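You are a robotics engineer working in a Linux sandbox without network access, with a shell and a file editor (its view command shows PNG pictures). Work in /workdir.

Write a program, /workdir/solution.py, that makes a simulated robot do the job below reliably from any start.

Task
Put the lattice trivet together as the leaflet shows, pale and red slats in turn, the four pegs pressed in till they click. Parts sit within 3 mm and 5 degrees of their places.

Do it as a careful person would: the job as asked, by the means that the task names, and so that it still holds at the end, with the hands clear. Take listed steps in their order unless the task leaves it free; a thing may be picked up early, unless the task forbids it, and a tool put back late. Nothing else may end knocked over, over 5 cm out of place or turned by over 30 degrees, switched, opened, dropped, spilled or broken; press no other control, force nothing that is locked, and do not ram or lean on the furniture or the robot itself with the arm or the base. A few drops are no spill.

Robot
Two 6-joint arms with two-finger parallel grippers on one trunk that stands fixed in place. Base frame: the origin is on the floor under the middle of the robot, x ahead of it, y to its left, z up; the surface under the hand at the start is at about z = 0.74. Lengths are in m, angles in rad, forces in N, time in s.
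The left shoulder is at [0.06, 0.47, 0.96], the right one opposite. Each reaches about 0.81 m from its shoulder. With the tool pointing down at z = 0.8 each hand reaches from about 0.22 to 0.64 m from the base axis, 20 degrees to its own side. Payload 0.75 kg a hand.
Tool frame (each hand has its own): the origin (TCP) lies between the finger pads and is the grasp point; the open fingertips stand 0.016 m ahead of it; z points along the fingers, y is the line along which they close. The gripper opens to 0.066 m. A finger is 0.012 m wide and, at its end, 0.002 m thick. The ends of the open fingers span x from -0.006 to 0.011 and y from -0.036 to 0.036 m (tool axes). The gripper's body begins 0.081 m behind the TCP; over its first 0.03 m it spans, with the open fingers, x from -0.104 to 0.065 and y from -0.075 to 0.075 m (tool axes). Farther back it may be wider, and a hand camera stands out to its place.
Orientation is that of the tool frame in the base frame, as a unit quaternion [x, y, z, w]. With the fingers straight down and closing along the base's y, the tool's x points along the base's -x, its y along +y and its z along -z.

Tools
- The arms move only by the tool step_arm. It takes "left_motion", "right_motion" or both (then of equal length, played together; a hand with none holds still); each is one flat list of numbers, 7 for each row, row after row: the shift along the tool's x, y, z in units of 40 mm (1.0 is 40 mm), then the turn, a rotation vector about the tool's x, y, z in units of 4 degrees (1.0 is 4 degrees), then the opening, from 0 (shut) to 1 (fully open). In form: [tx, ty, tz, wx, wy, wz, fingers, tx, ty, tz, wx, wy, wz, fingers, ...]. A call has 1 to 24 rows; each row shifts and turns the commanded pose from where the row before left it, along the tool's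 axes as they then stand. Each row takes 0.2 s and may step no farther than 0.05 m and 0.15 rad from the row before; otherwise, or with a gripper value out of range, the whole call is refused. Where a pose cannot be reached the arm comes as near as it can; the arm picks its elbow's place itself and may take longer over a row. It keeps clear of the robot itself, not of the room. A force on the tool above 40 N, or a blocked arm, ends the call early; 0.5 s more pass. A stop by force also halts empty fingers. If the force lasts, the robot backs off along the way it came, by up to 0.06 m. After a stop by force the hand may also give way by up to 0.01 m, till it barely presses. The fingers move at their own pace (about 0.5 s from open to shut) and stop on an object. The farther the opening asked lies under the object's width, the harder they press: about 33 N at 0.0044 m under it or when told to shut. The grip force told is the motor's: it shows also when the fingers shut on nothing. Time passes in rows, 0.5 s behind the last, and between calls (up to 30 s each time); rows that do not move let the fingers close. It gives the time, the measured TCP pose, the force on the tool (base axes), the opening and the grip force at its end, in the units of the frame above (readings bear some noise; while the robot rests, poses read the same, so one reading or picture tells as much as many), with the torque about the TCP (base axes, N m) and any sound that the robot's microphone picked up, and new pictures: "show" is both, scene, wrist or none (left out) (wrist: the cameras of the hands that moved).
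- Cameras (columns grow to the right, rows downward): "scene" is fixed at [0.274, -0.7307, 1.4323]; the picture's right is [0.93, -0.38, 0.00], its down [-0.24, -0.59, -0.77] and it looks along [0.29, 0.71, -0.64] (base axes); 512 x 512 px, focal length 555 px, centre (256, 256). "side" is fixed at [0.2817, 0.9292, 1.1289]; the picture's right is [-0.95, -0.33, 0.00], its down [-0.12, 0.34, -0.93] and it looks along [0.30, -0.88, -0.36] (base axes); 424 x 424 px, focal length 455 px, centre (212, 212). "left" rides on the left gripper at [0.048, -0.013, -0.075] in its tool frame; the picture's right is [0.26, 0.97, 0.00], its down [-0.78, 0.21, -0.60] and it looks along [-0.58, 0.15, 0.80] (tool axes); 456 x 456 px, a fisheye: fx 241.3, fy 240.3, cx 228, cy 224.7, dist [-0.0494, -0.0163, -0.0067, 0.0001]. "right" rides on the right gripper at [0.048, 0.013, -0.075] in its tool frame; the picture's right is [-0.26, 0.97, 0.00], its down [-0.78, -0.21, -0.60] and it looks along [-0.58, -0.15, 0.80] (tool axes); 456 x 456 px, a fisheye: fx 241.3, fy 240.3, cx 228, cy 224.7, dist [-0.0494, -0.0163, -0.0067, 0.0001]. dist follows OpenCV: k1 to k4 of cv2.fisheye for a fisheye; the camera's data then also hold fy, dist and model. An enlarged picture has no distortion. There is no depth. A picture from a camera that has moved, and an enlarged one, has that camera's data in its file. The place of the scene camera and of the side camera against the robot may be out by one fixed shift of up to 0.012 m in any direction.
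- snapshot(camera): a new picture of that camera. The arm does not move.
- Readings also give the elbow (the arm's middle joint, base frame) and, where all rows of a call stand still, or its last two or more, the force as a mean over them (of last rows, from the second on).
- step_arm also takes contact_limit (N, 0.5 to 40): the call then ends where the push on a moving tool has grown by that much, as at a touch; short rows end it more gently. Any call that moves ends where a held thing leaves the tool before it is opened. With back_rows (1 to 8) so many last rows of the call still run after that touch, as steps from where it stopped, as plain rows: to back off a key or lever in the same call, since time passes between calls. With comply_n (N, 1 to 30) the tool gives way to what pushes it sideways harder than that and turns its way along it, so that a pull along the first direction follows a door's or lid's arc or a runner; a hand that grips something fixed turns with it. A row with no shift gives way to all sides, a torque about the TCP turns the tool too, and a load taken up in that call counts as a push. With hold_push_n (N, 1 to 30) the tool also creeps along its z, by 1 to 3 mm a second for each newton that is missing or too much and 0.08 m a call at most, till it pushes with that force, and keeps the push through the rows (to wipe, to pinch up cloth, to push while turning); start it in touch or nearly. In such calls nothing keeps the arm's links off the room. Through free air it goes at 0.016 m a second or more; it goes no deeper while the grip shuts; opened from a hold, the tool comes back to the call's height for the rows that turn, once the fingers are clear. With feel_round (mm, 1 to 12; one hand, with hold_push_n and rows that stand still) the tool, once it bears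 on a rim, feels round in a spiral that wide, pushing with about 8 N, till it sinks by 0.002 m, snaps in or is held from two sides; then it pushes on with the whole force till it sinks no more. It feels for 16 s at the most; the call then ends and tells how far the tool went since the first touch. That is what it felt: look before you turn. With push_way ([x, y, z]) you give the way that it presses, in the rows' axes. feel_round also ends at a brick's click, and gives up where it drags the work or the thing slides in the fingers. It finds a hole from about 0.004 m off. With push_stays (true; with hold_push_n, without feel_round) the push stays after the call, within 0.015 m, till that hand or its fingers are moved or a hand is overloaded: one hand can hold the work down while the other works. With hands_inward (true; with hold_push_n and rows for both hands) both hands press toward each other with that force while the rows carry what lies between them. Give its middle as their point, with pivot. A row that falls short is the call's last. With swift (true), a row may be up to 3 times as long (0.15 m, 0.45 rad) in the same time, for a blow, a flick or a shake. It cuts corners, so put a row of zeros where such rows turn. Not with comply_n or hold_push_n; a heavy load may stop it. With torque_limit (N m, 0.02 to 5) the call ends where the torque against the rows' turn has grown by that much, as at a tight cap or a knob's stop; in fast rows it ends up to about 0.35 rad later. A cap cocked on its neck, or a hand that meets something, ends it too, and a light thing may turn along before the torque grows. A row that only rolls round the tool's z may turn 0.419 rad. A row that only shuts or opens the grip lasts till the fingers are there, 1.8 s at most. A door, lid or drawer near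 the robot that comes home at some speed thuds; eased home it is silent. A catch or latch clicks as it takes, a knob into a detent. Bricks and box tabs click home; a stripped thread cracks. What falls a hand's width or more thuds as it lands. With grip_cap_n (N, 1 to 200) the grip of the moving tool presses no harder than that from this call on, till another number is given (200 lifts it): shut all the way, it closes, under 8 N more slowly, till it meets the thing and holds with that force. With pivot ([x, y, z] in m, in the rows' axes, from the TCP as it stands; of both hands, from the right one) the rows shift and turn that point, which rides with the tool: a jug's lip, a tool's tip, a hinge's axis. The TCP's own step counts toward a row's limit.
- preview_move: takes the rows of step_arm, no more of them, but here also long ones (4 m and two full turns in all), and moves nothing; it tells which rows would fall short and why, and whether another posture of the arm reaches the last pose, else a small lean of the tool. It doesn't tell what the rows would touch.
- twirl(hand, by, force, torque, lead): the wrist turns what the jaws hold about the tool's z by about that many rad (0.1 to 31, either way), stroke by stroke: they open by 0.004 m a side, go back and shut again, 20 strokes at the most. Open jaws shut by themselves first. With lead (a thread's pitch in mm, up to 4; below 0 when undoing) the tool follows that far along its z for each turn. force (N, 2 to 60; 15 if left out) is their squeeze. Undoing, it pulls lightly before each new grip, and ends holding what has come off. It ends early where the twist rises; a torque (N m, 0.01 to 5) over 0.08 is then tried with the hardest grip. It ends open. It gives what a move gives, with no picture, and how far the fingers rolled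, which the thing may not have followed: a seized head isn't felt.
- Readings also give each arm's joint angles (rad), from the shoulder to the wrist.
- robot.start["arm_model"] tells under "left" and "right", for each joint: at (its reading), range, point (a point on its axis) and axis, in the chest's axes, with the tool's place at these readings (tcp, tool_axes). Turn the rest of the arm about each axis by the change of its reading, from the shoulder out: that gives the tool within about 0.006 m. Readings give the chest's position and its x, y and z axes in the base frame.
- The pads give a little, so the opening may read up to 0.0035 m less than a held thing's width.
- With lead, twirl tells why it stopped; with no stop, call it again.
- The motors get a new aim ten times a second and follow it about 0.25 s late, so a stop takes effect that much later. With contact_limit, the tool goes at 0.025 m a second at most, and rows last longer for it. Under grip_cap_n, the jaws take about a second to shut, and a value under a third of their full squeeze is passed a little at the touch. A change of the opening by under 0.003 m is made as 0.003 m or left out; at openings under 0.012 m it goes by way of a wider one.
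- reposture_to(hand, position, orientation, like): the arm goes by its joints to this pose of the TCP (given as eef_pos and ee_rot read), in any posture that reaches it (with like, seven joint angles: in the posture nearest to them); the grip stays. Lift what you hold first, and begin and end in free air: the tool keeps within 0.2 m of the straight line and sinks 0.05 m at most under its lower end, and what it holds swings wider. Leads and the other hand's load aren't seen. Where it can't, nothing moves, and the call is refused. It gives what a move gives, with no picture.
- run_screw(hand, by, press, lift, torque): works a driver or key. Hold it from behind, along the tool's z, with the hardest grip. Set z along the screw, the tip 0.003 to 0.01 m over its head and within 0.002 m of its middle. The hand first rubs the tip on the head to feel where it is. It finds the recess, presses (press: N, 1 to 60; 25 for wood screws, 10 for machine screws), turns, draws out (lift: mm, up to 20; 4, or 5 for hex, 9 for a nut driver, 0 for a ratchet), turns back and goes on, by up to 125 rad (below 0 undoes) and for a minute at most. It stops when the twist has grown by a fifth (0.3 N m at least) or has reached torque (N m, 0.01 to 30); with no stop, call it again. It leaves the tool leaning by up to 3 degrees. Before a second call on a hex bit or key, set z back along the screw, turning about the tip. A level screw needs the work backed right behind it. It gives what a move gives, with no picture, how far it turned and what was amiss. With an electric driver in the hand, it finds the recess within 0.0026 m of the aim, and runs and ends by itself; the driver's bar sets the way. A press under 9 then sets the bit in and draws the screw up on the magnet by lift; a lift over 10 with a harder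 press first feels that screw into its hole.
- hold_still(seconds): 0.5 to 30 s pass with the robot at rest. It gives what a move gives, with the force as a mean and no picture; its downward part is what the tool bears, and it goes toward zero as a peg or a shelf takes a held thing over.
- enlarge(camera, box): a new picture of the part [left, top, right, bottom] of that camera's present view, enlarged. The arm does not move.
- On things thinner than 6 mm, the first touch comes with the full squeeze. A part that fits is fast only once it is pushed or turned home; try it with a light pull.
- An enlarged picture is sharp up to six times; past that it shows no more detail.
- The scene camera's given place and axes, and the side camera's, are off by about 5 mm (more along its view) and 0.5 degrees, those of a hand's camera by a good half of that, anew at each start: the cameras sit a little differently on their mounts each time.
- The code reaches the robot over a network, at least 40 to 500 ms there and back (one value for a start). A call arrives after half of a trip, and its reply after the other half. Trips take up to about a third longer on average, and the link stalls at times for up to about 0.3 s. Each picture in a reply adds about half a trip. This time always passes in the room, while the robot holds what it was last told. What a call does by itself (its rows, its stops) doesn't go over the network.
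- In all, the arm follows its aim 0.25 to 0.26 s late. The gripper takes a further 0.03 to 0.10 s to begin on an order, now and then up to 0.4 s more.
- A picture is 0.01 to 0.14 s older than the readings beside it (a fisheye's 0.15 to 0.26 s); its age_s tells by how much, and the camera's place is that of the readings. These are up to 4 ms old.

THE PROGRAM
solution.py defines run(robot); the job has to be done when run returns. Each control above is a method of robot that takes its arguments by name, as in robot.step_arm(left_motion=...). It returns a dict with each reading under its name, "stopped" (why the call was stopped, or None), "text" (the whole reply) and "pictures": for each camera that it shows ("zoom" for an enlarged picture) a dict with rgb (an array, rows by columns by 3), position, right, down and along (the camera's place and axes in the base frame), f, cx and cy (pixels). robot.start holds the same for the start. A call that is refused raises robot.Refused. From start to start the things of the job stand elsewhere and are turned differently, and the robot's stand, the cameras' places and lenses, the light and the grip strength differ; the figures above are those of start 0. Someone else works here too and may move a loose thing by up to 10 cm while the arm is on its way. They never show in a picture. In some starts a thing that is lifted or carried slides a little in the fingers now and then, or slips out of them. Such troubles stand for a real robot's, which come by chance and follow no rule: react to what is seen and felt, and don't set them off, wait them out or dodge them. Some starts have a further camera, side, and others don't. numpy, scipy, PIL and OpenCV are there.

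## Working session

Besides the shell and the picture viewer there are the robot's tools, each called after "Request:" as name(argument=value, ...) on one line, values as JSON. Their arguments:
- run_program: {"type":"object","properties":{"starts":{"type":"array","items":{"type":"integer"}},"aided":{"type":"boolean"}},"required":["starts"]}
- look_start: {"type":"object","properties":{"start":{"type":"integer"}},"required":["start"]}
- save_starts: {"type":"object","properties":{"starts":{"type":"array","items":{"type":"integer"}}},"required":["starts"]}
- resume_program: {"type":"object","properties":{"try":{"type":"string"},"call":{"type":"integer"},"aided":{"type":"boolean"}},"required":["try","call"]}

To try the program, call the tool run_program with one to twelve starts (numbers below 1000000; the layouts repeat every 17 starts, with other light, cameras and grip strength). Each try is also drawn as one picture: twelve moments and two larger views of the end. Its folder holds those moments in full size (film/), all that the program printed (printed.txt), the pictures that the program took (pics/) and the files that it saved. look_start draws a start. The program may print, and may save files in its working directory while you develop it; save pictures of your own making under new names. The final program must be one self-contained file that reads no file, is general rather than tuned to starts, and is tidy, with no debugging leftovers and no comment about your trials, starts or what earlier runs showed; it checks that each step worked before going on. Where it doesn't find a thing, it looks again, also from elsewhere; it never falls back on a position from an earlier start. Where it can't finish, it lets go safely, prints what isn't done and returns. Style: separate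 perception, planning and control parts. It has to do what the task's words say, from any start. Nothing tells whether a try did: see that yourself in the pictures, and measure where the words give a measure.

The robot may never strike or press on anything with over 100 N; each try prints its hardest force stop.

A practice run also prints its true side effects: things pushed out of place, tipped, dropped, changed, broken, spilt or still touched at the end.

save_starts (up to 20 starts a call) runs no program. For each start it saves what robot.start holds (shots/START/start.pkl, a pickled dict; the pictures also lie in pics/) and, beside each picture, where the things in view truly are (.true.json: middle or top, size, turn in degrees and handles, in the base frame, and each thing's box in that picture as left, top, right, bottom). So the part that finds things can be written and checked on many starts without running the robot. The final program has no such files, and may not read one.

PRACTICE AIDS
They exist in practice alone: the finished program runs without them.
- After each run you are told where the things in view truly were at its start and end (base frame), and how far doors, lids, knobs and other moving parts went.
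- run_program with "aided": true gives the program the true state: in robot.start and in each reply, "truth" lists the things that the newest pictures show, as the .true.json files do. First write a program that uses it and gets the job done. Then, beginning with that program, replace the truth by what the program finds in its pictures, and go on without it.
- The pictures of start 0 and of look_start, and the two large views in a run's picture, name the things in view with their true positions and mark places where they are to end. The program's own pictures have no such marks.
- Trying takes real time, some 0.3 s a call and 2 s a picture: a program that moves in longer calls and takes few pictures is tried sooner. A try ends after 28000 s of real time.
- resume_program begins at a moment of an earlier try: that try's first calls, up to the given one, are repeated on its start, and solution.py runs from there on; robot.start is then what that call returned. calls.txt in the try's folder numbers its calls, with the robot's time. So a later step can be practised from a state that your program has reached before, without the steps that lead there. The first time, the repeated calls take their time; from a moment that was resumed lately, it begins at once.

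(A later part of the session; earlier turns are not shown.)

```bash
cd /workdir; cat src/p6_skills.py
```

```text
# =============================================================================
# Control: moving about and looking
# =============================================================================

class Observer:
    """Moves both arms about freely, and keeps the scene up to date with their cameras."""

    def __init__(self, robot):
        self.link, self.scene = Link(robot), Scene()
        self.arms = [Arm(self.link, side) for side in ("left", "right")]
        self.random = np.random.default_rng(0)
        self.sightings, self.stay = [], 0

    def other(self, arm):
        return self.arms[arm is self.arms[0]]

    def nearest_first(self, spot):
        return sorted(self.arms, key=lambda arm: (bool(arm.load), norm(arm.kinematics.shoulder - spot)))

    def travel(self, arm, joints):
        things = self.scene.things() + self.other(arm).bulk
        arm.reset_trim()
        if not arm.follow(plan_route(arm, joints, things), pace=0.03 if arm.load else 0.045):
            raise Trouble(f"the {arm.side} arm was stopped on its way: {self.link.reply['stopped']}")

    def rest(self, arm):
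        if np.abs(arm.joints - rest_posture(arm)).max() > 0.1:
            self.travel(arm, rest_posture(arm))

    def hover(self, arm, tool):
        """Takes the tool to a pose in free air, with the other arm out of the way."""
        self.rest(self.other(arm))
        self.travel(arm, arm.kinematics.joints(tool))
        arm.reposture(arm.command)

    def view(self, arm, points, distance, side=Z):
        """A picture of the points in a list, which is empty where the arm can't take one."""
        joints = plan_view(arm, points, self.scene.things(), distance, side)
        if joints is None:
            return []
        self.hover(arm, arm.kinematics.tool(joints))
        return [arm.picture(calibrated=arm.table_colour is not None)]

    def two_views(self, points, distance, slant=0.55):
        """Pictures of the points from either side of the nearest free arm, or else of the other one."""
        pictures = []
        for arm in self.nearest_first(points.mean(0)):
            home = np.angle(as_complex(arm.kinematics.shoulder - points.mean(0)))
            for bearing in () if pictures else home + np.array([-1, 1]) * self.random.uniform(0.7, 1.3):
                pictures += self.view(arm, points, distance, view_side(bearing, slant))
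        return pictures

    def watch(self, helper, lookouts, points):
        """Enlarged pictures of points from each of an arm's postures, beginning with the nearest."""
        pictures = []
        for joints in sorted(lookouts, key=lambda joints: norm(joints - helper.joints)):
            if np.abs(joints - helper.joints).max() > 0.05:
                self.travel(helper, joints)
            pictures.append(helper.close_up(points))
        return pictures

    def looks_for_frame(self):
        """Pictures of where the frame was, and then of all over the table, each taken when it is asked for."""
        spots = [[x, y, TABLE] for y in (0, 0.2, -0.2, 0.4, -0.4) for x in (0.5, 0.36)]
        for spot in np.array(([self.scene.frame.position] * 2 if self.scene.frame else []) + spots):
            side = view_side(self.random.uniform(0, 2 * np.pi), 0.2)
            yield from self.view(self.nearest_first(spot)[0], square(spot, 0.17), 0.3, side)

    def locate_frame(self, pictures=()):
        """Finds the frame in one of these pictures, or else in new ones."""
        scene = self.scene
        for picture in itertools.chain(pictures, self.looks_for_frame()):
            frame = find_frame(picture, yaw_of(scene.frame.pose) if scene.frame else 0, scene.fitted)
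            note('locate', frame and (frame.position * 1000, yaw_of(frame.pose) / DEG, frame.match), picture=picture, things=[frame] if frame else [])
            if frame:
                scene.frame = Thing(FRAME, frame.pose)
                return
        raise Trouble("the frame is not in sight")

    def calibrate(self, views):
        """Looks at the empty frame from many sides, till both arms' kinematics agree about it."""
        scene = self.scene
        for _ in range(4):
            pictures = {arm: [] for arm in self.arms}
            for arm, distance in itertools.product(self.arms, np.resize([0.25, 0.17, 0.2, 0.28], views)):
                side = view_side(2.4 * len(self.sightings) + self.random.uniform(-0.3, 0.3), 0.5)
                for picture in self.view(arm, apply(scene.frame.pose, FRAME.edges[::12, :3]), distance, side):
                    pictures[arm].append(picture)
                    frame = find_frame(picture, yaw_of(scene.frame.pose), ())
                    if frame:
                        scene.frame.pose = frame.pose
                        self.sightings.append(Sighting(picture, frame, self.stay))
            for arm in self.arms:
                if arm.table_colour is None and len(pictures[arm]) > 2:
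                    arm.mount = locate_camera(arm, pictures[arm])
            if self.sightings:
                scene.frame.pose, trust = calibrate(self.arms, self.sightings)
                self.stay = self.sightings[-1].stay
                note('calibrated', (trust * 10).astype(int), [s.stay for s in self.sightings], scene.frame.position * 1000, yaw_of(scene.frame.pose) / DEG)
                if min(trust @ [seen.arm is arm for seen in self.sightings] for arm in self.arms) > 3.3:
                    for arm in self.arms:
                        if arm.table_colour is None:
                            arm.table_colour = table_colour(pictures[arm], scene.frame)
                    return
            self.locate_frame()
        raise Trouble("the hand cameras do not agree about the frame")

    def overview(self, spread):
        """Pictures of the whole table; spread varies where they are taken from."""
        pictures = []
        for arm in self.arms:
            for x, y in ((0.30, 0.14), (0.46, 0.14), (0.66, 0.16), (0.70, 0.40), (0.56, 0.32), (0.42, 0.42)):
                spot = np.array([x, -arm.kinematics.sign * y, TABLE]) + spread * self.random.uniform(-0.04, 0.04, 3) * [1, 1, 0]
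                side = view_side(self.random.uniform(0, 2 * np.pi), 0.3 * spread)
                pictures += self.view(arm, square(spot, 0.12), 0.28 - 0.04 * spread, side)
        return pictures

    def survey(self, shapes=KINDS):
        """Looks over the table for the missing parts of these shapes; for all parts where the boards are new or moved."""
        scene = self.scene
        pictures = self.overview(0 if scene.table is None else 1)
        note('survey', pictures=pictures)
        if scene.table is None:
            scene.table, scene.fixtures = find_fixtures(pictures)
        elif follow_boards(pictures, scene):
            note('boards moved', [thing.position * 1000 for thing in scene.fixtures[:3]])
            scene.loose, shapes = [], KINDS
        self.locate_frame(best_views(pictures, scene.frame.points, 2))
        found, hunches = find_parts(pictures, scene, shapes)
        scene.loose += found
        note('found', [(f.shape.name[:3], *(f.position * 1000).astype(int).tolist(), int(np.arccos(f.pose[2, 2]) / DEG), round(float(merit(f)), 2)) for f in scene.loose])
        for shape in shapes:
            for hunch in [hunch for hunch in hunches if hunch.shape is shape][:scene.missing(shape) + 1]:
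                if scene.missing(shape) and credit(hunch, scene) > 0.15 and distinct([hunch], scene.parts()):
                    self.search(hunch.position, 0.045, shape)

    def search(self, spot, radius, shape):
        """Looks at a place from two sides, and finds the loose parts of a shape there anew; gives the pictures."""
        scene, spot = self.scene, np.r_[spot[:2], TABLE + 0.02]
        reach = radius + shape.size[0] / 2
        pictures = self.two_views(square(spot, 0.7 * reach), min(0.11 + 0.8 * reach, 0.28))
        scene.loose = [part for part in scene.loose
                       if part.shape is not shape or norm((part.position - spot)[:2]) > 0.6 * radius]
        found = find_parts(pictures, scene, [shape], norm(map_points(spot[2]) - spot) < reach + 0.015)[0]
        for picture in pictures:
            note('search', spot * 1000, radius, [(f.shape.name, (f.position * 1000).round(), int(np.arccos(f.pose[2, 2]) / DEG), round(float(f.score), 2), round(float(f.match), 2)) for f in found], picture=picture, things=found)
        for part in found:
            part.inspected = radius < 0.07
        scene.loose += found
        return pictures

    def check_load(self, arm):
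        """Measures how the part sits in the fingers; gives the picture."""
        picture = arm.picture()
        seen = fit_held([picture], arm.held)
        note('load', seen.match, seen.seen, twist_of(inverse(arm.tool) @ seen.pose @ inverse(arm.load.pose)) * 1000, arm.gap, picture=picture, things=[seen])
        if seen.shape is PEG:
            close_up = arm.close_up(seen.points)
            seen = fit_held_closely(close_up, [arm.held, seen])
            note('closely', seen.match, seen.seen, twist_of(inverse(arm.tool) @ seen.pose @ inverse(arm.load.pose)) * 1000, picture=close_up, things=[seen])
        if seen.match > 0.4:
            arm.load.pose = inverse(arm.tool) @ seen.pose
        return picture

    def sight_load(self, arm, lookouts):
        """Measures the frame's place, and the held bar against it, with both hands' cameras."""
        scene, bar = self.scene, arm.held
        region = np.vstack([bar.points, square(np.r_[bar.position[:2], TABLE + 0.01], 0.06)])
        pictures = [arm.picture()] + self.watch(self.other(arm), lookouts, region)
        for picture in pictures:
            trivet = track_trivet(picture, scene.frame.pose, scene.fitted, arm.bulk)
            note('  trivet', picture.arm.side, trivet.match, trivet.seen, twist_of(inverse(scene.frame.pose) @ trivet.pose) * 1000)
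            if trivet.match > FAIR_MATCH and picture.arm is arm:
                scene.frame.pose = trivet.pose
            elif trivet.match > FAIR_MATCH:
                picture.align(trivet, scene.frame.pose)
        seen = fit_held(pictures, bar, arm.bulk[:2] + [scene.trivet])
        for picture in pictures:
            note('sight', seen.match, seen.seen, twist_of(inverse(arm.tool) @ seen.pose @ inverse(arm.load.pose)) * 1000, picture=picture, things=[Thing(seen.shape, inverse(picture.offset) @ seen.pose)])
        if seen.match > 0.35:
            arm.load.pose = inverse(arm.tool) @ seen.pose

    def hover_at_frame(self, arm, tool):
        """Hovers at a pose in the frame's frame, and measures from there the load and the frame's place."""
        scene = self.scene
        for first in (True, False):
            before = scene.frame.pose
            self.hover(arm, before @ tool)
            picture = self.check_load(arm) if arm.load else arm.picture()
            seen = track_trivet(picture, before, scene.fitted, [arm.held] if arm.load else [])
            note('frame', seen.match, seen.seen, twist_of(inverse(before) @ seen.pose) * 1000, picture=picture, things=[seen])
            if seen.match > FAIR_MATCH:
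                scene.frame.pose = seen.pose
                break
            if first:
                self.locate_frame()
                if norm(twist_of(inverse(before) @ scene.frame.pose) * [0, 0, 0.15, 1, 1, 0]) > 0.02:
                    raise Trouble("the frame has been moved")

    def views_of_trivet(self, points, distance, slant, doubtful=None):
        """Two pictures of points, brought into line with the trivet; that is taken without a doubtful step's part."""
        scene, steps = self.scene, [step for step in self.scene.fitted if step != doubtful]
        pictures = self.two_views(points, distance, slant)
        for picture in pictures:
            trivet = track_trivet(picture, scene.frame.pose, steps, [] if doubtful is None else [scene.placed(doubtful)])
            note('align', trivet.match, trivet.seen, twist_of(inverse(scene.frame.pose) @ trivet.pose) * 1000)
            if trivet.match > FAIR_MATCH:
                picture.align(trivet, scene.frame.pose)
        return pictures

    def judge_seat(self, pictures, step):
        """What pictures show in a fitted step's place; the scene takes it as inspected if it lies well."""
        scene, (shape, place) = self.scene, STEPS[step]
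        where = scene.frame.pose @ place
        around = scene.things(fitted=False) + [scene.placed(other) for other in scene.fitted if other != step]
        seen = fit_seated(pictures, shape, where, around)
        for picture in pictures[-2:]:
            note('seat', step, seen.match, seen.seen, twist_of(inverse(where) @ seen.pose) * 1000, picture=picture, things=[seen])
        if is_seated(seen, where):
            scene.fitted[step].pose = inverse(scene.frame.pose) @ seen.pose
        scene.fitted[step].inspected = is_seated(seen, where)
        return seen

    def look_at_seat(self, step):
        """Looks closely at a fitted step's place, twice if its part seems amiss; gives what is seen there."""
        shape, pictures = STEPS[step][0], []
        for slant in (0.9, 0.7) if shape is PEG else (0.55, 0.7):
            pictures += self.views_of_trivet(self.scene.placed(step).points, 0.1 + 0.45 * shape.size[0], slant, step)
            seen = self.judge_seat(pictures, step)
            if self.scene.fitted[step].inspected:
                break
        return seen

    def review(self, steps):
        """Looks at the whole trivet; parts of these steps that seem amiss no longer count as inspected."""
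        pictures = self.views_of_trivet(apply(self.scene.frame.pose, FRAME.edges[::12, :3]), 0.21, 0.5)
        for step in steps:
            self.judge_seat(pictures, step)


# =============================================================================
# Control: the hands' skills
# =============================================================================

HOVER = 0.045
TOUCH = 14


class Worker(Observer):
    """What the hands can do with the parts; each skill checks its outcome and updates the scene."""

    def close_on(self, arm, tool, span, things):
        """Goes in along the fingers, as far open as there is room for, and grips."""
        plays = np.array([PICK_PLAY, 0.004, 0.005, 0.007, 0.009])
        room = [hand_clearance(tool, span + 2 * play, things, enough=0.002, floor=-np.inf) for play in plays]
        arm.opening = min((span + 2 * plays[room > room[0] - 0.0003].max()) / FULL_OPENING, 1)
        arm.line(tool @ shift(-0.030 * Z))
        if arm.ease(tool @ shift(-0.018 * Z)) < 0.008:
            arm.line(tool, SLOW, contact_limit=TOUCH)
        note('close_on', twist_of(inverse(tool) @ arm.tool) * 1000, self.link.reply['stopped'])
        if norm(arm.tool[:3, 3] - tool[:3, 3]) < 0.005:
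            arm.grip(0)
            note('gap', arm.gap)
            if EMPTY_GAP < arm.gap < span + 0.005:
                return
        self.let_go(arm, span)
        raise Trouble("the fingers missed their hold")

    def let_go(self, arm, width):
        """Opens a little, draws back along the fingers, and opens fully."""
        arm.load = None
        arm.grip(width + 2 * RELEASE_PLAY + 0.002)
        arm.line(arm.tool @ shift(-0.025 * Z))
        arm.opening = 1.0
        arm.line(shift(0.015 * Z) @ arm.tool @ shift(-0.025 * Z), still=2)

    def pick(self, pick):
        arm, part = pick.arm, pick.part
        self.hover(arm, shift(0.015 * Z) @ pick.tool @ shift(-HOVER * Z))
        things = self.scene.things(without=part)
        picture = arm.picture()
        seen = fit_resting(picture, part, things)
        note('pick', part.shape.name, seen.score, seen.match, seen.seen, twist_of(inverse(part.pose) @ seen.pose) * 1000, picture=picture, things=[seen])
        if merit(seen) < 0.22:
            raise Trouble(f"the {part.shape.name} is not where it was")
        if isinstance(part.shape, NotchedBar):
            turned = fit_resting(picture, Thing(part.shape, seen.pose @ spin(X, np.pi)), things)
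            note('turned', merit(seen), merit(turned))
            if merit(turned) > merit(seen) + 0.03:
                raise Trouble(f"the {part.shape.name} lies the other way up")
        part.pose = seen.pose
        if hand_clearance(pick.tool[None], pick.span + 2 * PICK_PLAY, things, floor=-np.inf)[0] < -0.003:
            raise Trouble(f"there is no room for the fingers at the {part.shape.name}")
        self.close_on(arm, pick.tool, pick.span, things + [part])
        self.scene.loose.remove(part)
        arm.load = pick.load
        arm.line(shift(0.05 * Z) @ arm.tool)
        self.check_load(arm)

    def set_down(self, arm):
        """Lays the load on a free spot; gives it as it should lie there."""
        tool = plan_set_down(arm, self.scene)
        self.hover(arm, shift(0.04 * Z) @ tool)
        arm.line(shift(0.012 * Z) @ tool)
        arm.line(tool, SLOW, contact_limit=8)
        self.scene.loose.append(arm.held)
        self.let_go(arm, arm.gap)
        return self.scene.loose[-1]

    def hand_over(self, giver, steps):
        """Passes the load to the other hand, and gives that hand's arm."""
        taker, shape = self.other(giver), giver.load.shape
        onward = fitting_costs(self.arms, self.scene, steps)
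        cost, give, take, width = plan_handover(giver, taker, giver.load, giver.gap, self.scene, onward)
        note('handover', cost, width)
        if give is None:
            raise Trouble(f"no way to hand the {shape.name} over")
        self.hover(giver, give)
        self.check_load(giver)
        self.travel(taker, taker.kinematics.joints(giver.held.pose @ take @ shift(-0.06 * Z)))
        taker.reposture(taker.command)
        picture, hand = taker.picture(), Thing(hand_for(giver.gap), giver.tool)
        seen = fit_edges([picture], giver.held, 12, (0.02,) * 3 + (0.003,) * 3, [hand])
        note('offer', seen.score, seen.match, seen.seen, twist_of(inverse(giver.held.pose) @ seen.pose) * 1000, picture=picture, things=[seen])
        self.close_on(taker, (seen if seen.match > 0.4 else giver.held).pose @ take, width, [hand])
        taker.load = Thing(shape, inverse(take))
        self.let_go(giver, giver.gap)
        self.rest(giver)
        self.check_load(taker)
        return taker

    def proudness(self, arm, place):
        """How far the higher end of the held bar stands over a place in the frame."""
        misfit = apply(inverse(self.scene.frame.pose), arm.held.points) - apply(place, arm.load.shape.points)
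        note('down', misfit[:, 2].min() * 1000, misfit[:, 2].max() * 1000, misfit.mean(0) * 1000)
        return misfit[:, 2].max()

    def work_down(self, arm, entry):
        """Lowers the held bar as far as it goes, shaking it where it hangs."""
        arm.ease(entry.above(7))
        arm.settle(entry.above(0))
        height = lowest = entry.height(arm.tool)
        stalls = 0
        while height > 2.5 and stalls < (4 if height > 5 else 2):
            tools = entry.shake(height, 1 + 1.5 * stalls) if stalls else entry.descent(height)
            arm.follow(arm.kinematics.joints(tools), SLOW, push=5 * bool(stalls))
            height = entry.height(arm.tool)
            note('stage', stalls, height, twist_of(inverse(entry.basis) @ arm.tool @ inverse(entry.grasp)) * 1000, arm.force)
            stalls, lowest = (0, height) if height < lowest - 2.5 else (stalls + 1, lowest)

    def enter_bar(self, arm, step, place):
        """Works the held runner or slat into a place in the frame; tells whether it got there."""
        frame = self.scene.frame
        lookouts = plan_lookouts(self.other(arm), arm, (frame.pose @ place)[:3, 3] + 0.02 * Z, self.scene.things())
        self.sight_load(arm, lookouts)
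        for _ in range(2):
            self.work_down(arm, Entry(arm, frame.pose @ place))
            self.sight_load(arm, lookouts)
            if self.proudness(arm, place) < (0.010 if arm.load.shape is RUNNER else 0.005):
                return True
            arm.line(Entry(arm, frame.pose @ place).above(10), 2 * SLOW)
            self.sight_load(arm, lookouts)
        return False

    def lay_end_bar(self, arm, step, place):
        """Lays the held end bar on a place of the frame; tells whether it got there."""
        tool = self.scene.frame.pose @ place @ inverse(arm.load.pose)
        arm.line(shift(0.024 * Z) @ tool)
        for height in (0.011, 0.004):
            arm.ease(shift(height * Z) @ tool)
        arm.line(tool, SLOW)
        note('stage', 0, (arm.tool - tool)[2, 3] * 1000, (arm.tool - tool)[:3, 3] * 1000, arm.force)
        self.check_load(arm)
        return self.proudness(arm, place) < 0.007

    def aim_peg(self, arm, lookouts, hole):
        """Brings the held peg plumb over a hole by sight; gives the peg's pose against the hole, or None."""
        peg, grasp = None, arm.load.pose
        arm.ease(plan_upright(arm.tool, arm.held.pose, hole + 0.014 * Z))
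        for _ in range(4):
            arm.settle(plan_upright(arm.tool, arm.tool @ grasp, hole + 0.006 * Z))
            points = np.vstack([arm.held.points, square(hole, 0.012)])
            close_ups = [arm.close_up(points)] + self.watch(self.other(arm), lookouts, points)
            peg = find_peg_over_hole(close_ups, arm.held, hole, arm.bulk[0])
            if peg is None:
                break
            grasp = inverse(arm.tool) @ peg
            note('aim', (tip_of(peg) - hole) * 1000, peg[:2, 2] / DEG, (tip_of(peg) - tip_of(arm.held.pose)) * 1000)
            if norm((tip_of(peg) - hole)[:2]) < 0.002 and norm(peg[:2, 2]) < 3 * DEG:
                break
        return peg

    def probe(self, arm, tool):
        """Sets the held peg down over a tool pose, and stirs it; yields how high it stands after each."""
        arm.ease(shift(0.011 * Z) @ tool)
        arm.line(shift(0.0065 * Z) @ tool, SLOW)
        arm.bear_down(tool, 6)
        yield (arm.tool - tool)[2, 3]
        circle = np.vstack([turn(np.outer(np.arange(7) * 60 * DEG, Z)) @ X * 0.0017, 0 * X])
        arm.follow(arm.kinematics.joints(shift(circle + (arm.tool - tool)[2, 3] * Z) @ tool), SLOW, push=6)
        yield (arm.tool - tool)[2, 3]

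    def feel_for_hole(self, arm, rest, offsets):
        """Tries the peg, which stands in the end bar, at spots around a tool pose; tells whether it sank in."""
        heights = []
        for offset in offsets:
            for height in self.probe(arm, shift(offset) @ rest):
                note('probe', (arm.tool - rest)[:3, 3] * 1000, offset * 1000, arm.force)
                if 0 < height < max(0.0038, np.median(heights or 0) - 0.002):
                    return True
                heights.append(height)
            if heights[-1] <= 0:
                break
            arm.line(shift((0.011 - heights[-1]) * Z) @ arm.tool, 2 * SLOW)
        arm.ease(shift(0.011 * Z) @ rest)
        return False

    def enter_peg(self, arm, step, place):
        """Lowers the held peg through the end bar into the frame's hole; tells whether it got there."""
        hole = self.scene.hole_for(step)
        self.scene.fitted[BAR_OF[step]].inspected = False
        lookouts = plan_lookouts(self.other(arm), arm, hole + 0.004 * Z, self.scene.things())
        for _ in range(3):
            peg = self.aim_peg(arm, lookouts, hole)
            if peg is None:
                break
            upright = plan_upright(arm.tool, peg, np.zeros(3))
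            arm.settle(shift(hole + 0.003 * Z) @ upright)
            arm.line(shift(hole - 0.006 * Z) @ upright, SLOW)
            note('bar', ((arm.tool - upright)[:3, 3] - hole) * 1000, arm.force)
            if arm.tool[2, 3] - upright[2, 3] < hole[2] - 0.003:
                rest = shift(tip_of(self.scene.frame.pose @ place)) @ upright
                return self.feel_for_hole(arm, rest, plan_probes(self.scene, step))
            arm.line(shift(0.02 * Z) @ arm.tool, 2 * SLOW)
            self.check_load(arm)
        return False

    def fit(self, arm, steps):
        """Sets the load into the place of one of these steps, and gives that step."""
        scene, shape = self.scene, arm.load.shape
        enter = {PEG: self.enter_peg, END_BAR: self.lay_end_bar}.get(shape, self.enter_bar)
        for _ in range(3):
            cost, step, place = plan_fitting(arm, scene, steps)
            note('fit', shape.name, step, cost, arm.side, np.arccos(-(place @ inverse(arm.load.pose))[2, 2].clip(-1, 1)) / DEG)
            if not np.isfinite(cost):
                break
            if shape is PEG and not scene.fitted[BAR_OF[step]].inspected:
                self.look_at_seat(BAR_OF[step])
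            place = inverse(scene.frame.pose) @ place
            aside = -0.04 * np.sign(place[0, 3]) * X * (shape is END_BAR)
            self.hover_at_frame(arm, shift(HOVER * Z + aside) @ place @ inverse(arm.load.pose))
            if enter(arm, step, place):
                self.release(arm)
                scene.fitted[step] = Thing(*STEPS[step])
                return step
            arm.line(shift(0.03 * Z) @ arm.tool, 2 * SLOW)
            self.check_load(arm)
        raise Trouble(f"the {shape.name} does not go into its place")

    def release(self, arm):
        """Lets go of a fitted part; a runner, which went in tilted, is helped to drop."""
        width = arm.gap
        if arm.load.shape is RUNNER:
            arm.load = None
            arm.grip(0.016)
            arm.follow(arm.kinematics.joints(arm.tool @ shift(np.outer([4, -4, 0], Y) * MM)), SLOW)
        self.let_go(arm, width)

    def press(self, step):
        """Pushes a peg down with the shut fingertips; tells whether it clicked, and how proud they stayed."""
        arm, press = plan_press(self.arms, self.scene, step)
        self.hover_at_frame(arm, shift(0.055 * Z) @ press)
        tool, arm.opening = self.scene.frame.pose @ press, 0.0
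        note('press', arm.side, np.arccos(-tool[2, 2].clip(-1, 1)) / DEG)
        arm.line(shift(0.028 * Z) @ tool, still=3)
        arm.ease(shift(0.017 * Z) @ tool)
        arm.line(tool, SLOW, contact_limit=6)
        note('touch', (arm.tool - tool)[:3, 3] * 1000, arm.force)
        clicked = self.link.heard("snap")
        for force in range(6, 42, 3):
            done = arm.bear_down(tool, force)
            note('push', force, twist_of(inverse(tool) @ arm.tool)[:3] * 1000, (arm.tool - tool)[:3, 3] * 1000, arm.force)
            clicked, proud = clicked or self.link.heard("snap"), arm.tool[2, 3] - tool[2, 3]
            if clicked or not done or arm.force[2] > 33 or proud < -0.005:
                break
        if clicked:
            arm.bear_down(tool, min(force, 20))
        self.lift_off(arm, tool)
        return clicked, proud

    def slide(self, arm, tools):
        """Presses on a loose part with the shut fingertips at the first of these poses, and takes it through the others."""
        self.hover(arm, shift(0.045 * Z) @ tools[0])
        arm.opening = 0.0
        arm.line(shift(0.02 * Z) @ tools[0], still=3)
        arm.ease(shift(0.005 * Z) @ tools[0])
        for _ in range(2):
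            arm.bear_down(tools[0], 6)
            note('slide', (arm.tool - tools[0])[:3, 3] * 1000, arm.force)
        arm.follow(arm.kinematics.joints(shift((arm.tool - tools[0])[2, 3] * Z) @ tools[1:]), SLOW, push=6)
        note('slid', (arm.tool - tools[-1])[:3, 3] * 1000, arm.force)
        self.lift_off(arm, tools[-1])

    def lift_off(self, arm, tool):
        """Raises the shut fingertips from a pose, and opens them."""
        arm.reset_trim()
        arm.line(shift(0.03 * Z) @ tool)
        arm.opening = 1.0
        arm.line(shift(0.055 * Z) @ tool, still=2)

    def drag(self, arm, tools):
        """Grips the frame's wall at the first of these poses and pulls it through the others."""
        scene, before = self.scene, self.scene.frame.pose
        self.hover_at_frame(arm, inverse(before) @ shift(0.015 * Z) @ tools[0] @ shift(-HOVER * Z))
        tools = scene.frame.pose @ inverse(before) @ tools
        self.close_on(arm, tools[0], 0.010, scene.things(without=scene.frame))
        grasp = inverse(scene.frame.pose) @ arm.tool
        arm.follow(arm.kinematics.joints(tools[1:]), pace=0.012)
        note('drag', twist_of(inverse(tools[-1]) @ arm.tool) * 1000, arm.force, self.link.reply['stopped'])
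        scene.frame.pose = arm.tool @ inverse(grasp)
        self.stay += 1
        self.let_go(arm, 0.016)
        self.locate_frame()
```

```bash
cd /workdir; cat src/p7_job.py; sed -n 300,310p src/p4_plan.py
```

```text
# =============================================================================
# The job
# =============================================================================

SETBACKS = (Trouble, ValueError, LookupError, cv2.error)
MOST_TRIES = 12


class Job:
    """Works through the leaflet, and sorts out what goes wrong on the way.

    The doubt is a part that has to be looked for if the step in hand should fail.
    """

    def __init__(self, robot):
        self.worker = Worker(robot)
        self.scene, self.arms = self.worker.scene, self.worker.arms
        self.pressed, self.failed_picks, self.doubt, self.reviewed = set(), [], None, False

    def open_steps(self, steps=range(len(STEPS))):
        return [step for step in steps
                if step not in self.scene.fitted or (STEPS[step][0] is PEG and step not in self.pressed)]

    def get_ready(self):
        """Calibrates the arms on the empty frame, and finds what lies on the table."""
        for arm in self.arms:
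            arm.reposture(rest_posture(arm))
        self.worker.locate_frame()
        self.worker.calibrate(views=5)
        for _ in range(2):
            if any(map(self.scene.missing, KINDS)):
                self.worker.survey()

    def bring_frame_near(self):
        """Drags the frame to where the arms can do the open steps best."""
        scene, stay = self.scene, self.worker.stay
        for _ in range(5):
            room = room_map(scene.table, [TRUNK] + scene.fixtures + scene.loose)
            plans = plan_drags(self.arms, scene.frame.pose, [STEPS[step] for step in self.open_steps()], room)
            strokes = (plan_stroke(self.arms, strokes[0], scene) if strokes else () for _, strokes in plans)
            stroke = next(stroke for stroke in strokes if stroke is not None)
            note('drags', plans[0][0], len(plans[0][1]), bool(stroke))
            if not stroke:
                break
            self.worker.drag(*stroke)
        if self.worker.stay > stay and not scene.fitted:
            self.worker.calibrate(views=3)

    def choose_pick(self, steps):
        """The best pick for these steps, of a part that is known well enough."""
        scene, shape = self.scene, STEPS[steps[0]][0]
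        if not any(part.shape is shape for part in scene.loose):
            self.worker.survey([shape])
        for _ in range(6):
            parts = [part for part in scene.loose if part.shape is shape]
            if not parts:
                raise Trouble(f"no {shape.name} is in sight")
            pick = plan_pick(self.arms, scene, steps, self.failed_picks)
            part, cost = (pick.part, pick.cost) if pick else (min(parts, key=lambda part: part.inspected), np.inf)
            if not part.inspected and (shape is PEG or cost > TIGHT_COST):
                self.worker.search(part.position, 0.045, shape)
            elif cost < TIGHT_COST or not self.dislodge(part, cost):
                break
        if not pick or pick.part not in scene.loose:
            raise Trouble(f"the {shape.name} can't be gripped where it lies")
        return pick

    def dislodge(self, part, cost):
        """Slides a part that is hard to grip where it lies, and finds it again; tells whether there was a way."""
        part.inspected, slide = False, plan_slide(self.arms, self.scene, part, cost)
        if slide:
            arm, tools = slide
            note('SLIDE', part.shape.name, arm.side, part.position * 1000, (tools[-1] - tools[0])[:3, 3] * 1000)
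            self.doubt = part
            self.worker.slide(arm, tools)
            part.pose = shift((tools[-1] - tools[0])[:3, 3] / 2) @ part.pose
            self.recover()
        return bool(slide)

    def confirm(self, step):
        """Counts a step's part as fitted only if it is seen to lie in its place."""
        scene, self.doubt = self.scene, self.scene.placed(step)
        seen = self.worker.look_at_seat(step)
        if not scene.fitted[step].inspected and not scene.peg_in(step):
            del scene.fitted[step]
            self.pressed.discard(step)
            if seen.match > 0.62:
                scene.loose.append(seen)
                self.doubt = None
            raise Trouble(f"the {seen.shape.name} does not lie in its place")
        scene.fitted[step].inspected, self.doubt = True, None

    def fit_one(self, steps):
        """Takes a part to the place of one of these steps."""
        worker, pick = self.worker, self.choose_pick(steps)
        arm, self.doubt = pick.arm, pick.part
        note('PICK', pick.part.shape.name, arm.side, pick.part.position * 1000, pick.cost, pick.width, pick.span, np.arccos(-pick.tool[2, 2].clip(-1, 1)) / DEG, pick.load.position * 1000)
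        self.failed_picks.append(pick.tool)
        worker.pick(pick)
        for _ in range(3):
            if not np.isfinite(plan_fitting(arm, self.scene, steps)[0]):
                arm = worker.hand_over(arm, steps)
        worker.fit(arm, steps)
        self.failed_picks.pop()
        self.doubt = None

    def press_home(self, step):
        """Presses a standing peg till it clicks; one that won't go down counts as loose again."""
        scene = self.scene
        for _ in range(2):
            clicked, proud = self.worker.press(step)
            if clicked or proud < 0.005:
                self.pressed.add(step)
                scene.fitted[step].inspected = clicked
                return
        self.doubt = Thing(PEG, shift((proud - 0.0015) * Z) @ scene.placed(step).pose)
        del scene.fitted[step]
        scene.loose.append(self.doubt)
        raise Trouble("the peg does not click in")

    def free_hands(self):
        """Sets down what the hands hold; notes where a part may lie that is no longer known."""
        for arm in self.arms:
            if arm.load and arm.gap < EMPTY_GAP:
                self.doubt, arm.load = arm.held, None
            if arm.load:
                self.doubt = self.worker.set_down(arm)
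            if arm.opening < 1:
                self.worker.let_go(arm, arm.gap)

    def recover(self):
        """Gets the hands free, and looks for the part in doubt: close by, then farther around."""
        self.free_hands()
        if self.doubt:
            scene, shape, spot, self.doubt = self.scene, self.doubt.shape, self.doubt.position, None
            pictures = self.worker.search(spot, 0.05, shape)
            near = [board for board in scene.fixtures[:2] if distance_from(board, spot) < 0.08]
            note('boards', [board_match(pictures, board) for board in near])
            if any(board_match(pictures, board) < FAIR_MATCH for board in near):
                self.worker.survey([shape])
            if scene.missing(shape):
                self.worker.search(spot, 0.14, shape)

    def unchecked(self):
        """The fitted steps that have not been looked at since they were done or touched."""
        return [step for step, part in self.scene.fitted.items() if not part.inspected]

    def advance(self):
        """Does the next thing: presses a standing peg, checks what was done last, fits a part, or takes a last look."""
        standing = [step for step in self.open_steps() if step in self.scene.fitted]
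        if standing:
            self.press_home(standing[0])
        elif self.unchecked():
            self.confirm(self.unchecked()[0])
        elif self.open_steps():
            self.reviewed = False
            self.fit_one(self.next_steps())
        else:
            self.worker.review(GROUPS[1] + GROUPS[2])
            self.reviewed = True

    def next_steps(self):
        return next(filter(None, map(self.open_steps, GROUPS)), [])

    def start_over(self):
        """Forgets where the parts for the next steps lie, and looks for them all over the table."""
        for shape in {STEPS[step][0] for step in self.next_steps()}:
            self.scene.loose = [part for part in self.scene.loose if part.shape is not shape]
            self.worker.survey([shape])

    def assemble(self):
        failures, troubled = collections.Counter(), True
        while self.open_steps() or self.unchecked() or not self.reviewed:
            stage = len(self.open_steps())
            try:
                if troubled:
                    self.recover()
                    if failures[stage] % 4 == 3:
                        self.start_over()
                    self.bring_frame_near()
                troubled = False
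                checkpoint(self, self.next_steps())
                self.advance()
            except SETBACKS as trouble:
                note('TROUBLE', trouble, '' if isinstance(trouble, Trouble) else traceback.format_exc())
                troubled, failures[stage] = True, failures[stage] + 1
                if failures[stage] == MOST_TRIES:
                    raise
                print(f"Trying again: {trouble}.")

    def finish(self):
        self.free_hands()
        for arm in self.arms:
            self.worker.rest(arm)


def persist(action, tries=3):
    """Runs an action, again after a setback; tells whether it got through."""
    for _ in range(tries):
        try:
            action()
            return True
        except SETBACKS as trouble:
            note('TROUBLE', trouble, '' if isinstance(trouble, Trouble) else traceback.format_exc())
            print(f"Setback: {trouble}.")
    return False


def run(robot):
    job = Job(robot)
    if persist(job.get_ready):
        persist(job.assemble, tries=1)
    persist(job.finish)
    left = [STEPS[step][0].name for step in job.open_steps() + job.unchecked()]
    print("Not done: " + ", ".join(left) + "." if left else "The trivet is put together.")
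    return tools[costs < 0.6], costs[costs < 0.6]


def plan_handover(giver, taker, load, width, scene, onward, twice=True):
    """The cost from here on, the giver's pose, and the taker's grasp and its width."""
    shape, grasps = load.shape, grasps_of(load.shape)
    takes = (shape.symmetries[::1 + (shape is PEG), None] @ grasps.poses).reshape(-1, 4, 4)
    kinds = np.arange(len(takes)) % len(grasps.poses)
    later = np.minimum(onward[taker], onward[giver].min() + HANDOVER_COST if twice else np.inf)
    costs = (grasps.costs + later)[kinds]
    costs[((load.pose @ takes)[:, 2, 2] > 0.3) | (np.maximum(width, grasps.widths[kinds]) > LENGTHWISE_WIDTH)] = np.inf
```

```bash
cd /workdir; cat src/p0_head.py src/p5_arm.py
```

```text
"""Puts the lattice trivet together with two arms and their hand cameras.

The file has five parts: models (geometry, shapes, kinematics), perception,
planning, control, and the job that ties them together.
"""
import collections
import contextlib
import functools
import itertools

import cv2
import numpy as np
from scipy.optimize import least_squares
from scipy.spatial.transform import Rotation

MM = 0.001
DEG = np.pi / 180
X, Y, Z = np.eye(3)


class Trouble(Exception):
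    """A step did not work out."""


# =============================================================================
# Models: geometry
# =============================================================================

def turn(vector):
    """Rotation matrices of rotation vectors."""
    vector = np.array(vector, float)
    return Rotation.from_rotvec(vector.reshape(-1, 3)).as_matrix().reshape(vector.shape + (3,))


def rotvec(rotation):
    """Rotation vectors of rotation matrices or poses."""
    matrix = np.array(rotation[..., :3, :3])
    return Rotation.from_matrix(matrix.reshape(-1, 3, 3)).as_rotvec().reshape(matrix.shape[:-1])


def pose(rotation=np.eye(3), position=(0, 0, 0)):
    """Homogeneous matrices from rotations and positions."""
    rotation, position = np.asarray(rotation), np.asarray(position)
    out = np.zeros(np.broadcast_shapes(rotation.shape[:-2], position.shape[:-1]) + (4, 4))
    out[..., :3, :3], out[..., :3, 3], out[..., 3, 3] = rotation, position, 1
    return out


def shift(vector):
    return pose(position=vector)


def spin(axis, angle):
    return pose(turn(np.multiply.outer(angle, axis)))


def nudge(twist):
    """The pose of a six-vector: a rotation vector, then a shift."""
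    return pose(turn(twist[..., :3]), twist[..., 3:])


def twist_of(step):
    return np.concatenate([rotvec(step), step[..., :3, 3]], -1)


def flat_pose(x, y, z, yaw):
    return pose(turn(np.multiply.outer(yaw, Z)), np.stack(np.broadcast_arrays(x, y, z), -1))


def yaw_of(where):
    return np.arctan2(where[..., 1, 0], where[..., 0, 0])


def inverse(where):
    back = np.swapaxes(where[..., :3, :3], -1, -2)
    return pose(back, -(back @ where[..., :3, 3:])[..., 0])


def apply(where, points):
    return points @ np.swapaxes(where[..., :3, :3], -1, -2) + where[..., None, :3, 3]


def between(start, end, share):
    """Poses on the straight way from one pose to another."""
    share = np.asarray(share)[..., None]
    rotation = start[:3, :3] @ turn(share * rotvec(inverse(start) @ end))
    return pose(rotation, start[:3, 3] + share * (end[:3, 3] - start[:3, 3]))


def norm(vectors):
    return np.linalg.norm(vectors, axis=-1)


def unit(vectors):
    return vectors / np.maximum(norm(vectors), 1e-12)[..., None]


def combinations(*values):
    """Every combination of the given values, as one array for each of them."""
    return [grid.ravel() for grid in np.meshgrid(*values, indexing="ij")]


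def box_points(box, spacing):
    """Points spread over the faces of a box, given by two opposite corners."""
    low, high = np.asarray(box, float)
    axes = [np.linspace(a, b, int(np.ceil((b - a) / spacing)) + 1) for a, b in zip(low, high)]
    points = np.stack(combinations(*axes), 1)
    return points[((points == low) | (points == high)).any(1)]


def box_distance(points, box):
    """Distance of points from a box, negative inside."""
    excess = np.maximum(box[0] - points, points - box[1])
    return norm(np.maximum(excess, 0)) + np.minimum(excess.max(-1), 0)


def first_hit(eye, points, boxes):
    """Where the rays from eye through points first meet boxes; 1 is at the point."""
    ray = points - eye
    ray = np.where(np.abs(ray) < 1e-9, 1e-9, ray)[:, None]
    a, b = (boxes[:, 0] - eye) / ray, (boxes[:, 1] - eye) / ray
    near, far = np.minimum(a, b).max(-1), np.maximum(a, b).min(-1)
    return np.where((near < far) & (near > 0), near, np.inf).min(1)


# =============================================================================
# Control: one arm
# =============================================================================

FAST, SLOW = 0.04, 0.002
EMPTY_GAP = 0.004


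class Link:
    """The robot, and the readings that it gave last."""

    def __init__(self, robot):
        self.robot, self.reply = robot, robot.start

    def call(self, control, **arguments):
        try:
            self.reply = {**self.reply, **getattr(self.robot, control)(**arguments)}
        except self.robot.Refused as refusal:
            raise Trouble(f"{control} was refused: {refusal}") from None
        return self.reply

    def heard(self, sound):
        return any(line.startswith("heard") and sound in line for line in self.reply["text"].splitlines())


class Arm:
    """Moves one arm to true poses, making up for its joints' offsets, sag and friction."""

    FRICTION = np.array([2.4, 5.8, 6.3, 2.2, 2.9, 2.8]) * 1e-3
    SLACK = np.array([0.5, 1.5, 1.5, 1.5, 2.0, 1.5]) * 1e-3
    COMPLIANCE = np.array([3.2, 3.2, 3.2, 15, 15, 15]) * 1e-3
    ROW_SHIFT, ROW_TURN, MOST_ROWS = 0.04, 4 * DEG, 24

    def __init__(self, link, side):
        self.link, self.side = link, side
        self.nominal = self.kinematics = Kinematics(side)
        self.lens = Lens(link.reply["pictures"][side])
        self.mount = inverse(self.read_tool) @ camera_pose(link.reply["pictures"][side])
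        self.command = self.aim = self.joints
        self.ways = np.zeros(6)
        self.reset_trim()
        self.opening = 1.0
        self.load = self.table_colour = None

    def reading(self, name):
        return np.array(self.link.reply[f"{self.side}_{name}"])

    @property
    def read_tool(self):
        return pose(Rotation.from_quat(self.reading("ee_rot")).as_matrix(), self.reading("eef_pos"))

    @property
    def joints(self):
        return self.nominal.joints(self.read_tool)

    @property
    def tool(self):
        return self.kinematics.tool(self.joints)

    @property
    def gap(self):
        return float(self.reading("finger_gap"))

    @property
    def force(self):
        return self.reading("wrist_force")

    @property
    def held(self):
        """The load in the base frame."""
        return Thing(self.load.shape, self.tool @ self.load.pose)

    @property
    def bulk(self):
        """The hand, the forearm and the load, as things in the other arm's way."""
        forearm = self.kinematics.links(self.joints)[0] @ spin(Y, self.joints[2])
        return [Thing(hand_for(self.gap), self.tool), Thing(FOREARM_BULK, forearm)] + ([self.held] if self.load else [])

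    def picture(self, calibrated=True):
        return Picture(self, self.link.call("snapshot", camera=self.side)["pictures"][self.side], calibrated)

    def close_up(self, points):
        """An enlarged picture of these points."""
        pixels = self.lens.project(apply(inverse(self.tool @ self.mount), points))
        size = int(np.clip(np.ptp(pixels, axis=0).max() + 30, 80, self.lens.size))
        corner = np.clip((pixels.min(0) + pixels.max(0) - size) / 2, 0, self.lens.size - size).astype(int)
        reply = self.link.call("enlarge", camera=self.side, box=np.r_[corner, corner + size].tolist())
        return Picture(self, reply["pictures"]["zoom"])

    def check_hold(self):
        if self.load and self.gap < EMPTY_GAP:
            raise Trouble(f"the {self.load.shape.name} has left the {self.side} hand")

    def reset_trim(self):
        """Forgets what was learnt about each joint's sag and friction, which change with the posture."""
        self.trim, self.trim_doubt = np.zeros((6, 2)), np.tile(np.diag([0.002, 0.0015]) ** 2, (6, 1, 1))

    def lead(self, joints):
        """How far the command has to be ahead of joints that move in their present ways."""
        load = self.kinematics.shoulder_load(joints)
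        sag = np.array([0, 0.002 + 0.0032 * load, 0.0055, 0, 0, 0])
        return self.ways * (self.FRICTION + [0, 0.002 * load, 0, 0, 0, 0] + self.trim[:, 1]) - sag + self.trim[:, 0]

    def reposture(self, command):
        """Goes by the joints to a posture in free air, if there is a way; this also makes the command known."""
        goal = self.nominal.tool(command)
        with contextlib.suppress(Trouble):
            self.link.call("reposture_to", hand=self.side, position=goal[:3, 3].tolist(),
                           orientation=Rotation.from_matrix(goal[:3, :3]).as_quat().tolist(),
                           like=np.insert(command, 2, 0).tolist())
            self.command = command
        self.check_hold()

    def lose_track(self):
        """Takes the command to lie where the arm has come to rest."""
        self.ways = np.zeros(6)
        self.reset_trim()
        self.command = self.joints + self.lead(self.joints)

    def send(self, commands, still=1, **options):
        """Plays joint commands as rows; tells whether they ran to their end."""
        poses = self.nominal.tool(np.array([self.command] + list(commands) + list(commands[-1:]) * still))
        steps = twist_of(inverse(poses[:-1]) @ poses[1:])
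        rows = np.c_[steps[:, 3:] / self.ROW_SHIFT, steps[:, :3] / self.ROW_TURN, np.full(len(steps), self.opening)]
        self.command = commands[-1]
        for batch in np.array_split(rows, -(-len(rows) // self.MOST_ROWS)):
            if self.link.call("step_arm", **{self.side + "_motion": batch.ravel().tolist()}, **options)["stopped"]:
                self.lose_track()
                self.check_hold()
                return False
        self.check_hold()
        return True

    def rows_between(self, start, end, pace):
        """Joint commands from start to end that move the tool by at most pace each."""
        tools = self.nominal.tool(np.linspace(start, end, 9))
        steps = twist_of(inverse(tools[:-1]) @ tools[1:])
        count = 8 * max(norm(steps[:, 3:]).max() / pace, norm(steps[:, :3]).max() / min(0.135, 6 * pace))
        return list(np.linspace(start, end, int(count) + 2)[1:])

    def levers(self, joints):
        """How fast the tool rises with each joint."""
        return (self.kinematics.tool(joints + MM * np.eye(6)) - self.kinematics.tool(joints))[:, 2, 3] / MM

    def follow(self, path, pace=FAST, push=0, **options):
        """Moves through true joint postures, bearing down with a push."""
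        joints, commands = self.joints, [self.command]
        windup = -push * self.COMPLIANCE * self.levers(joints)
        for goal in path:
            moving = np.abs(goal - joints) > np.where((goal - joints) * self.ways > 0, 0, self.SLACK)
            self.ways = np.where(moving, np.sign(goal - joints), self.ways)
            commands += self.rows_between(commands[-1], joints + self.lead(joints) + windup, max(pace, 2 * SLOW))[:-1]
            joints = np.where(moving, goal, joints)
            commands += self.rows_between(commands[-1], joints + self.lead(joints) + windup, pace)
        self.aim = joints
        return self.send(commands[1:], **options)

    def line(self, goal, pace=FAST / 2, **options):
        """Moves the tool straight to a pose."""
        step = twist_of(inverse(self.tool) @ goal)
        count = int(max(norm(step[3:]) / 0.015, norm(step[:3]) / 0.1)) + 1
        tools = between(self.tool, goal, np.arange(1, count + 1) / count)
        return self.follow(self.kinematics.joints(tools), pace, **options)

    def ease(self, goal):
        """Moves slowly through free air to a pose, and learns from each joint's miss; gives the tool's miss."""
        if self.line(goal, SLOW):
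            effects = np.c_[np.ones(6), self.ways]
            spreads = (self.trim_doubt @ effects[..., None])[..., 0]
            gains = spreads / ((spreads * effects).sum(1, keepdims=True) + 0.0004 ** 2)
            self.trim += gains * np.clip(self.aim - self.joints, -0.02, 0.02)[:, None]
            self.trim_doubt += 0.0005 ** 2 * np.eye(2) - gains[..., None] * spreads[:, None]
            note('   ease', (self.tool - goal)[:3, 3] * 1000, (self.joints - self.aim) * 1000, self.ways.astype(int))
        return norm((self.tool - goal)[:3, 3])

    def settle(self, goal):
        """Eases to a pose till the tool stands plumb with it."""
        for _ in range(4):
            self.ease(goal)
            if norm((self.tool - goal)[:3, 3] * [1, 1, 0.5]) < 0.8 * MM:
                break

    def bear_down(self, tool, force):
        """Presses straight down with a force, keeping the hand plumb over a tool pose."""
        goal = self.kinematics.joints(shift((self.tool - tool)[2, 3] * Z) @ tool)
        levers = self.levers(goal)
        self.ways = np.where(np.abs(levers) > 0.03, -np.sign(levers), self.ways)
        self.trim[:, 0] += 0.6 * (goal - self.joints)
        command = goal + self.lead(goal) - force * self.COMPLIANCE * levers
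        return self.send(self.rows_between(self.command, command, SLOW), still=2)

    def grip(self, gap, **options):
        """Opens or shuts the fingers towards a gap."""
        self.opening = float(np.clip(gap / FULL_OPENING, 0, 1))
        self.send([self.command], **options)
```

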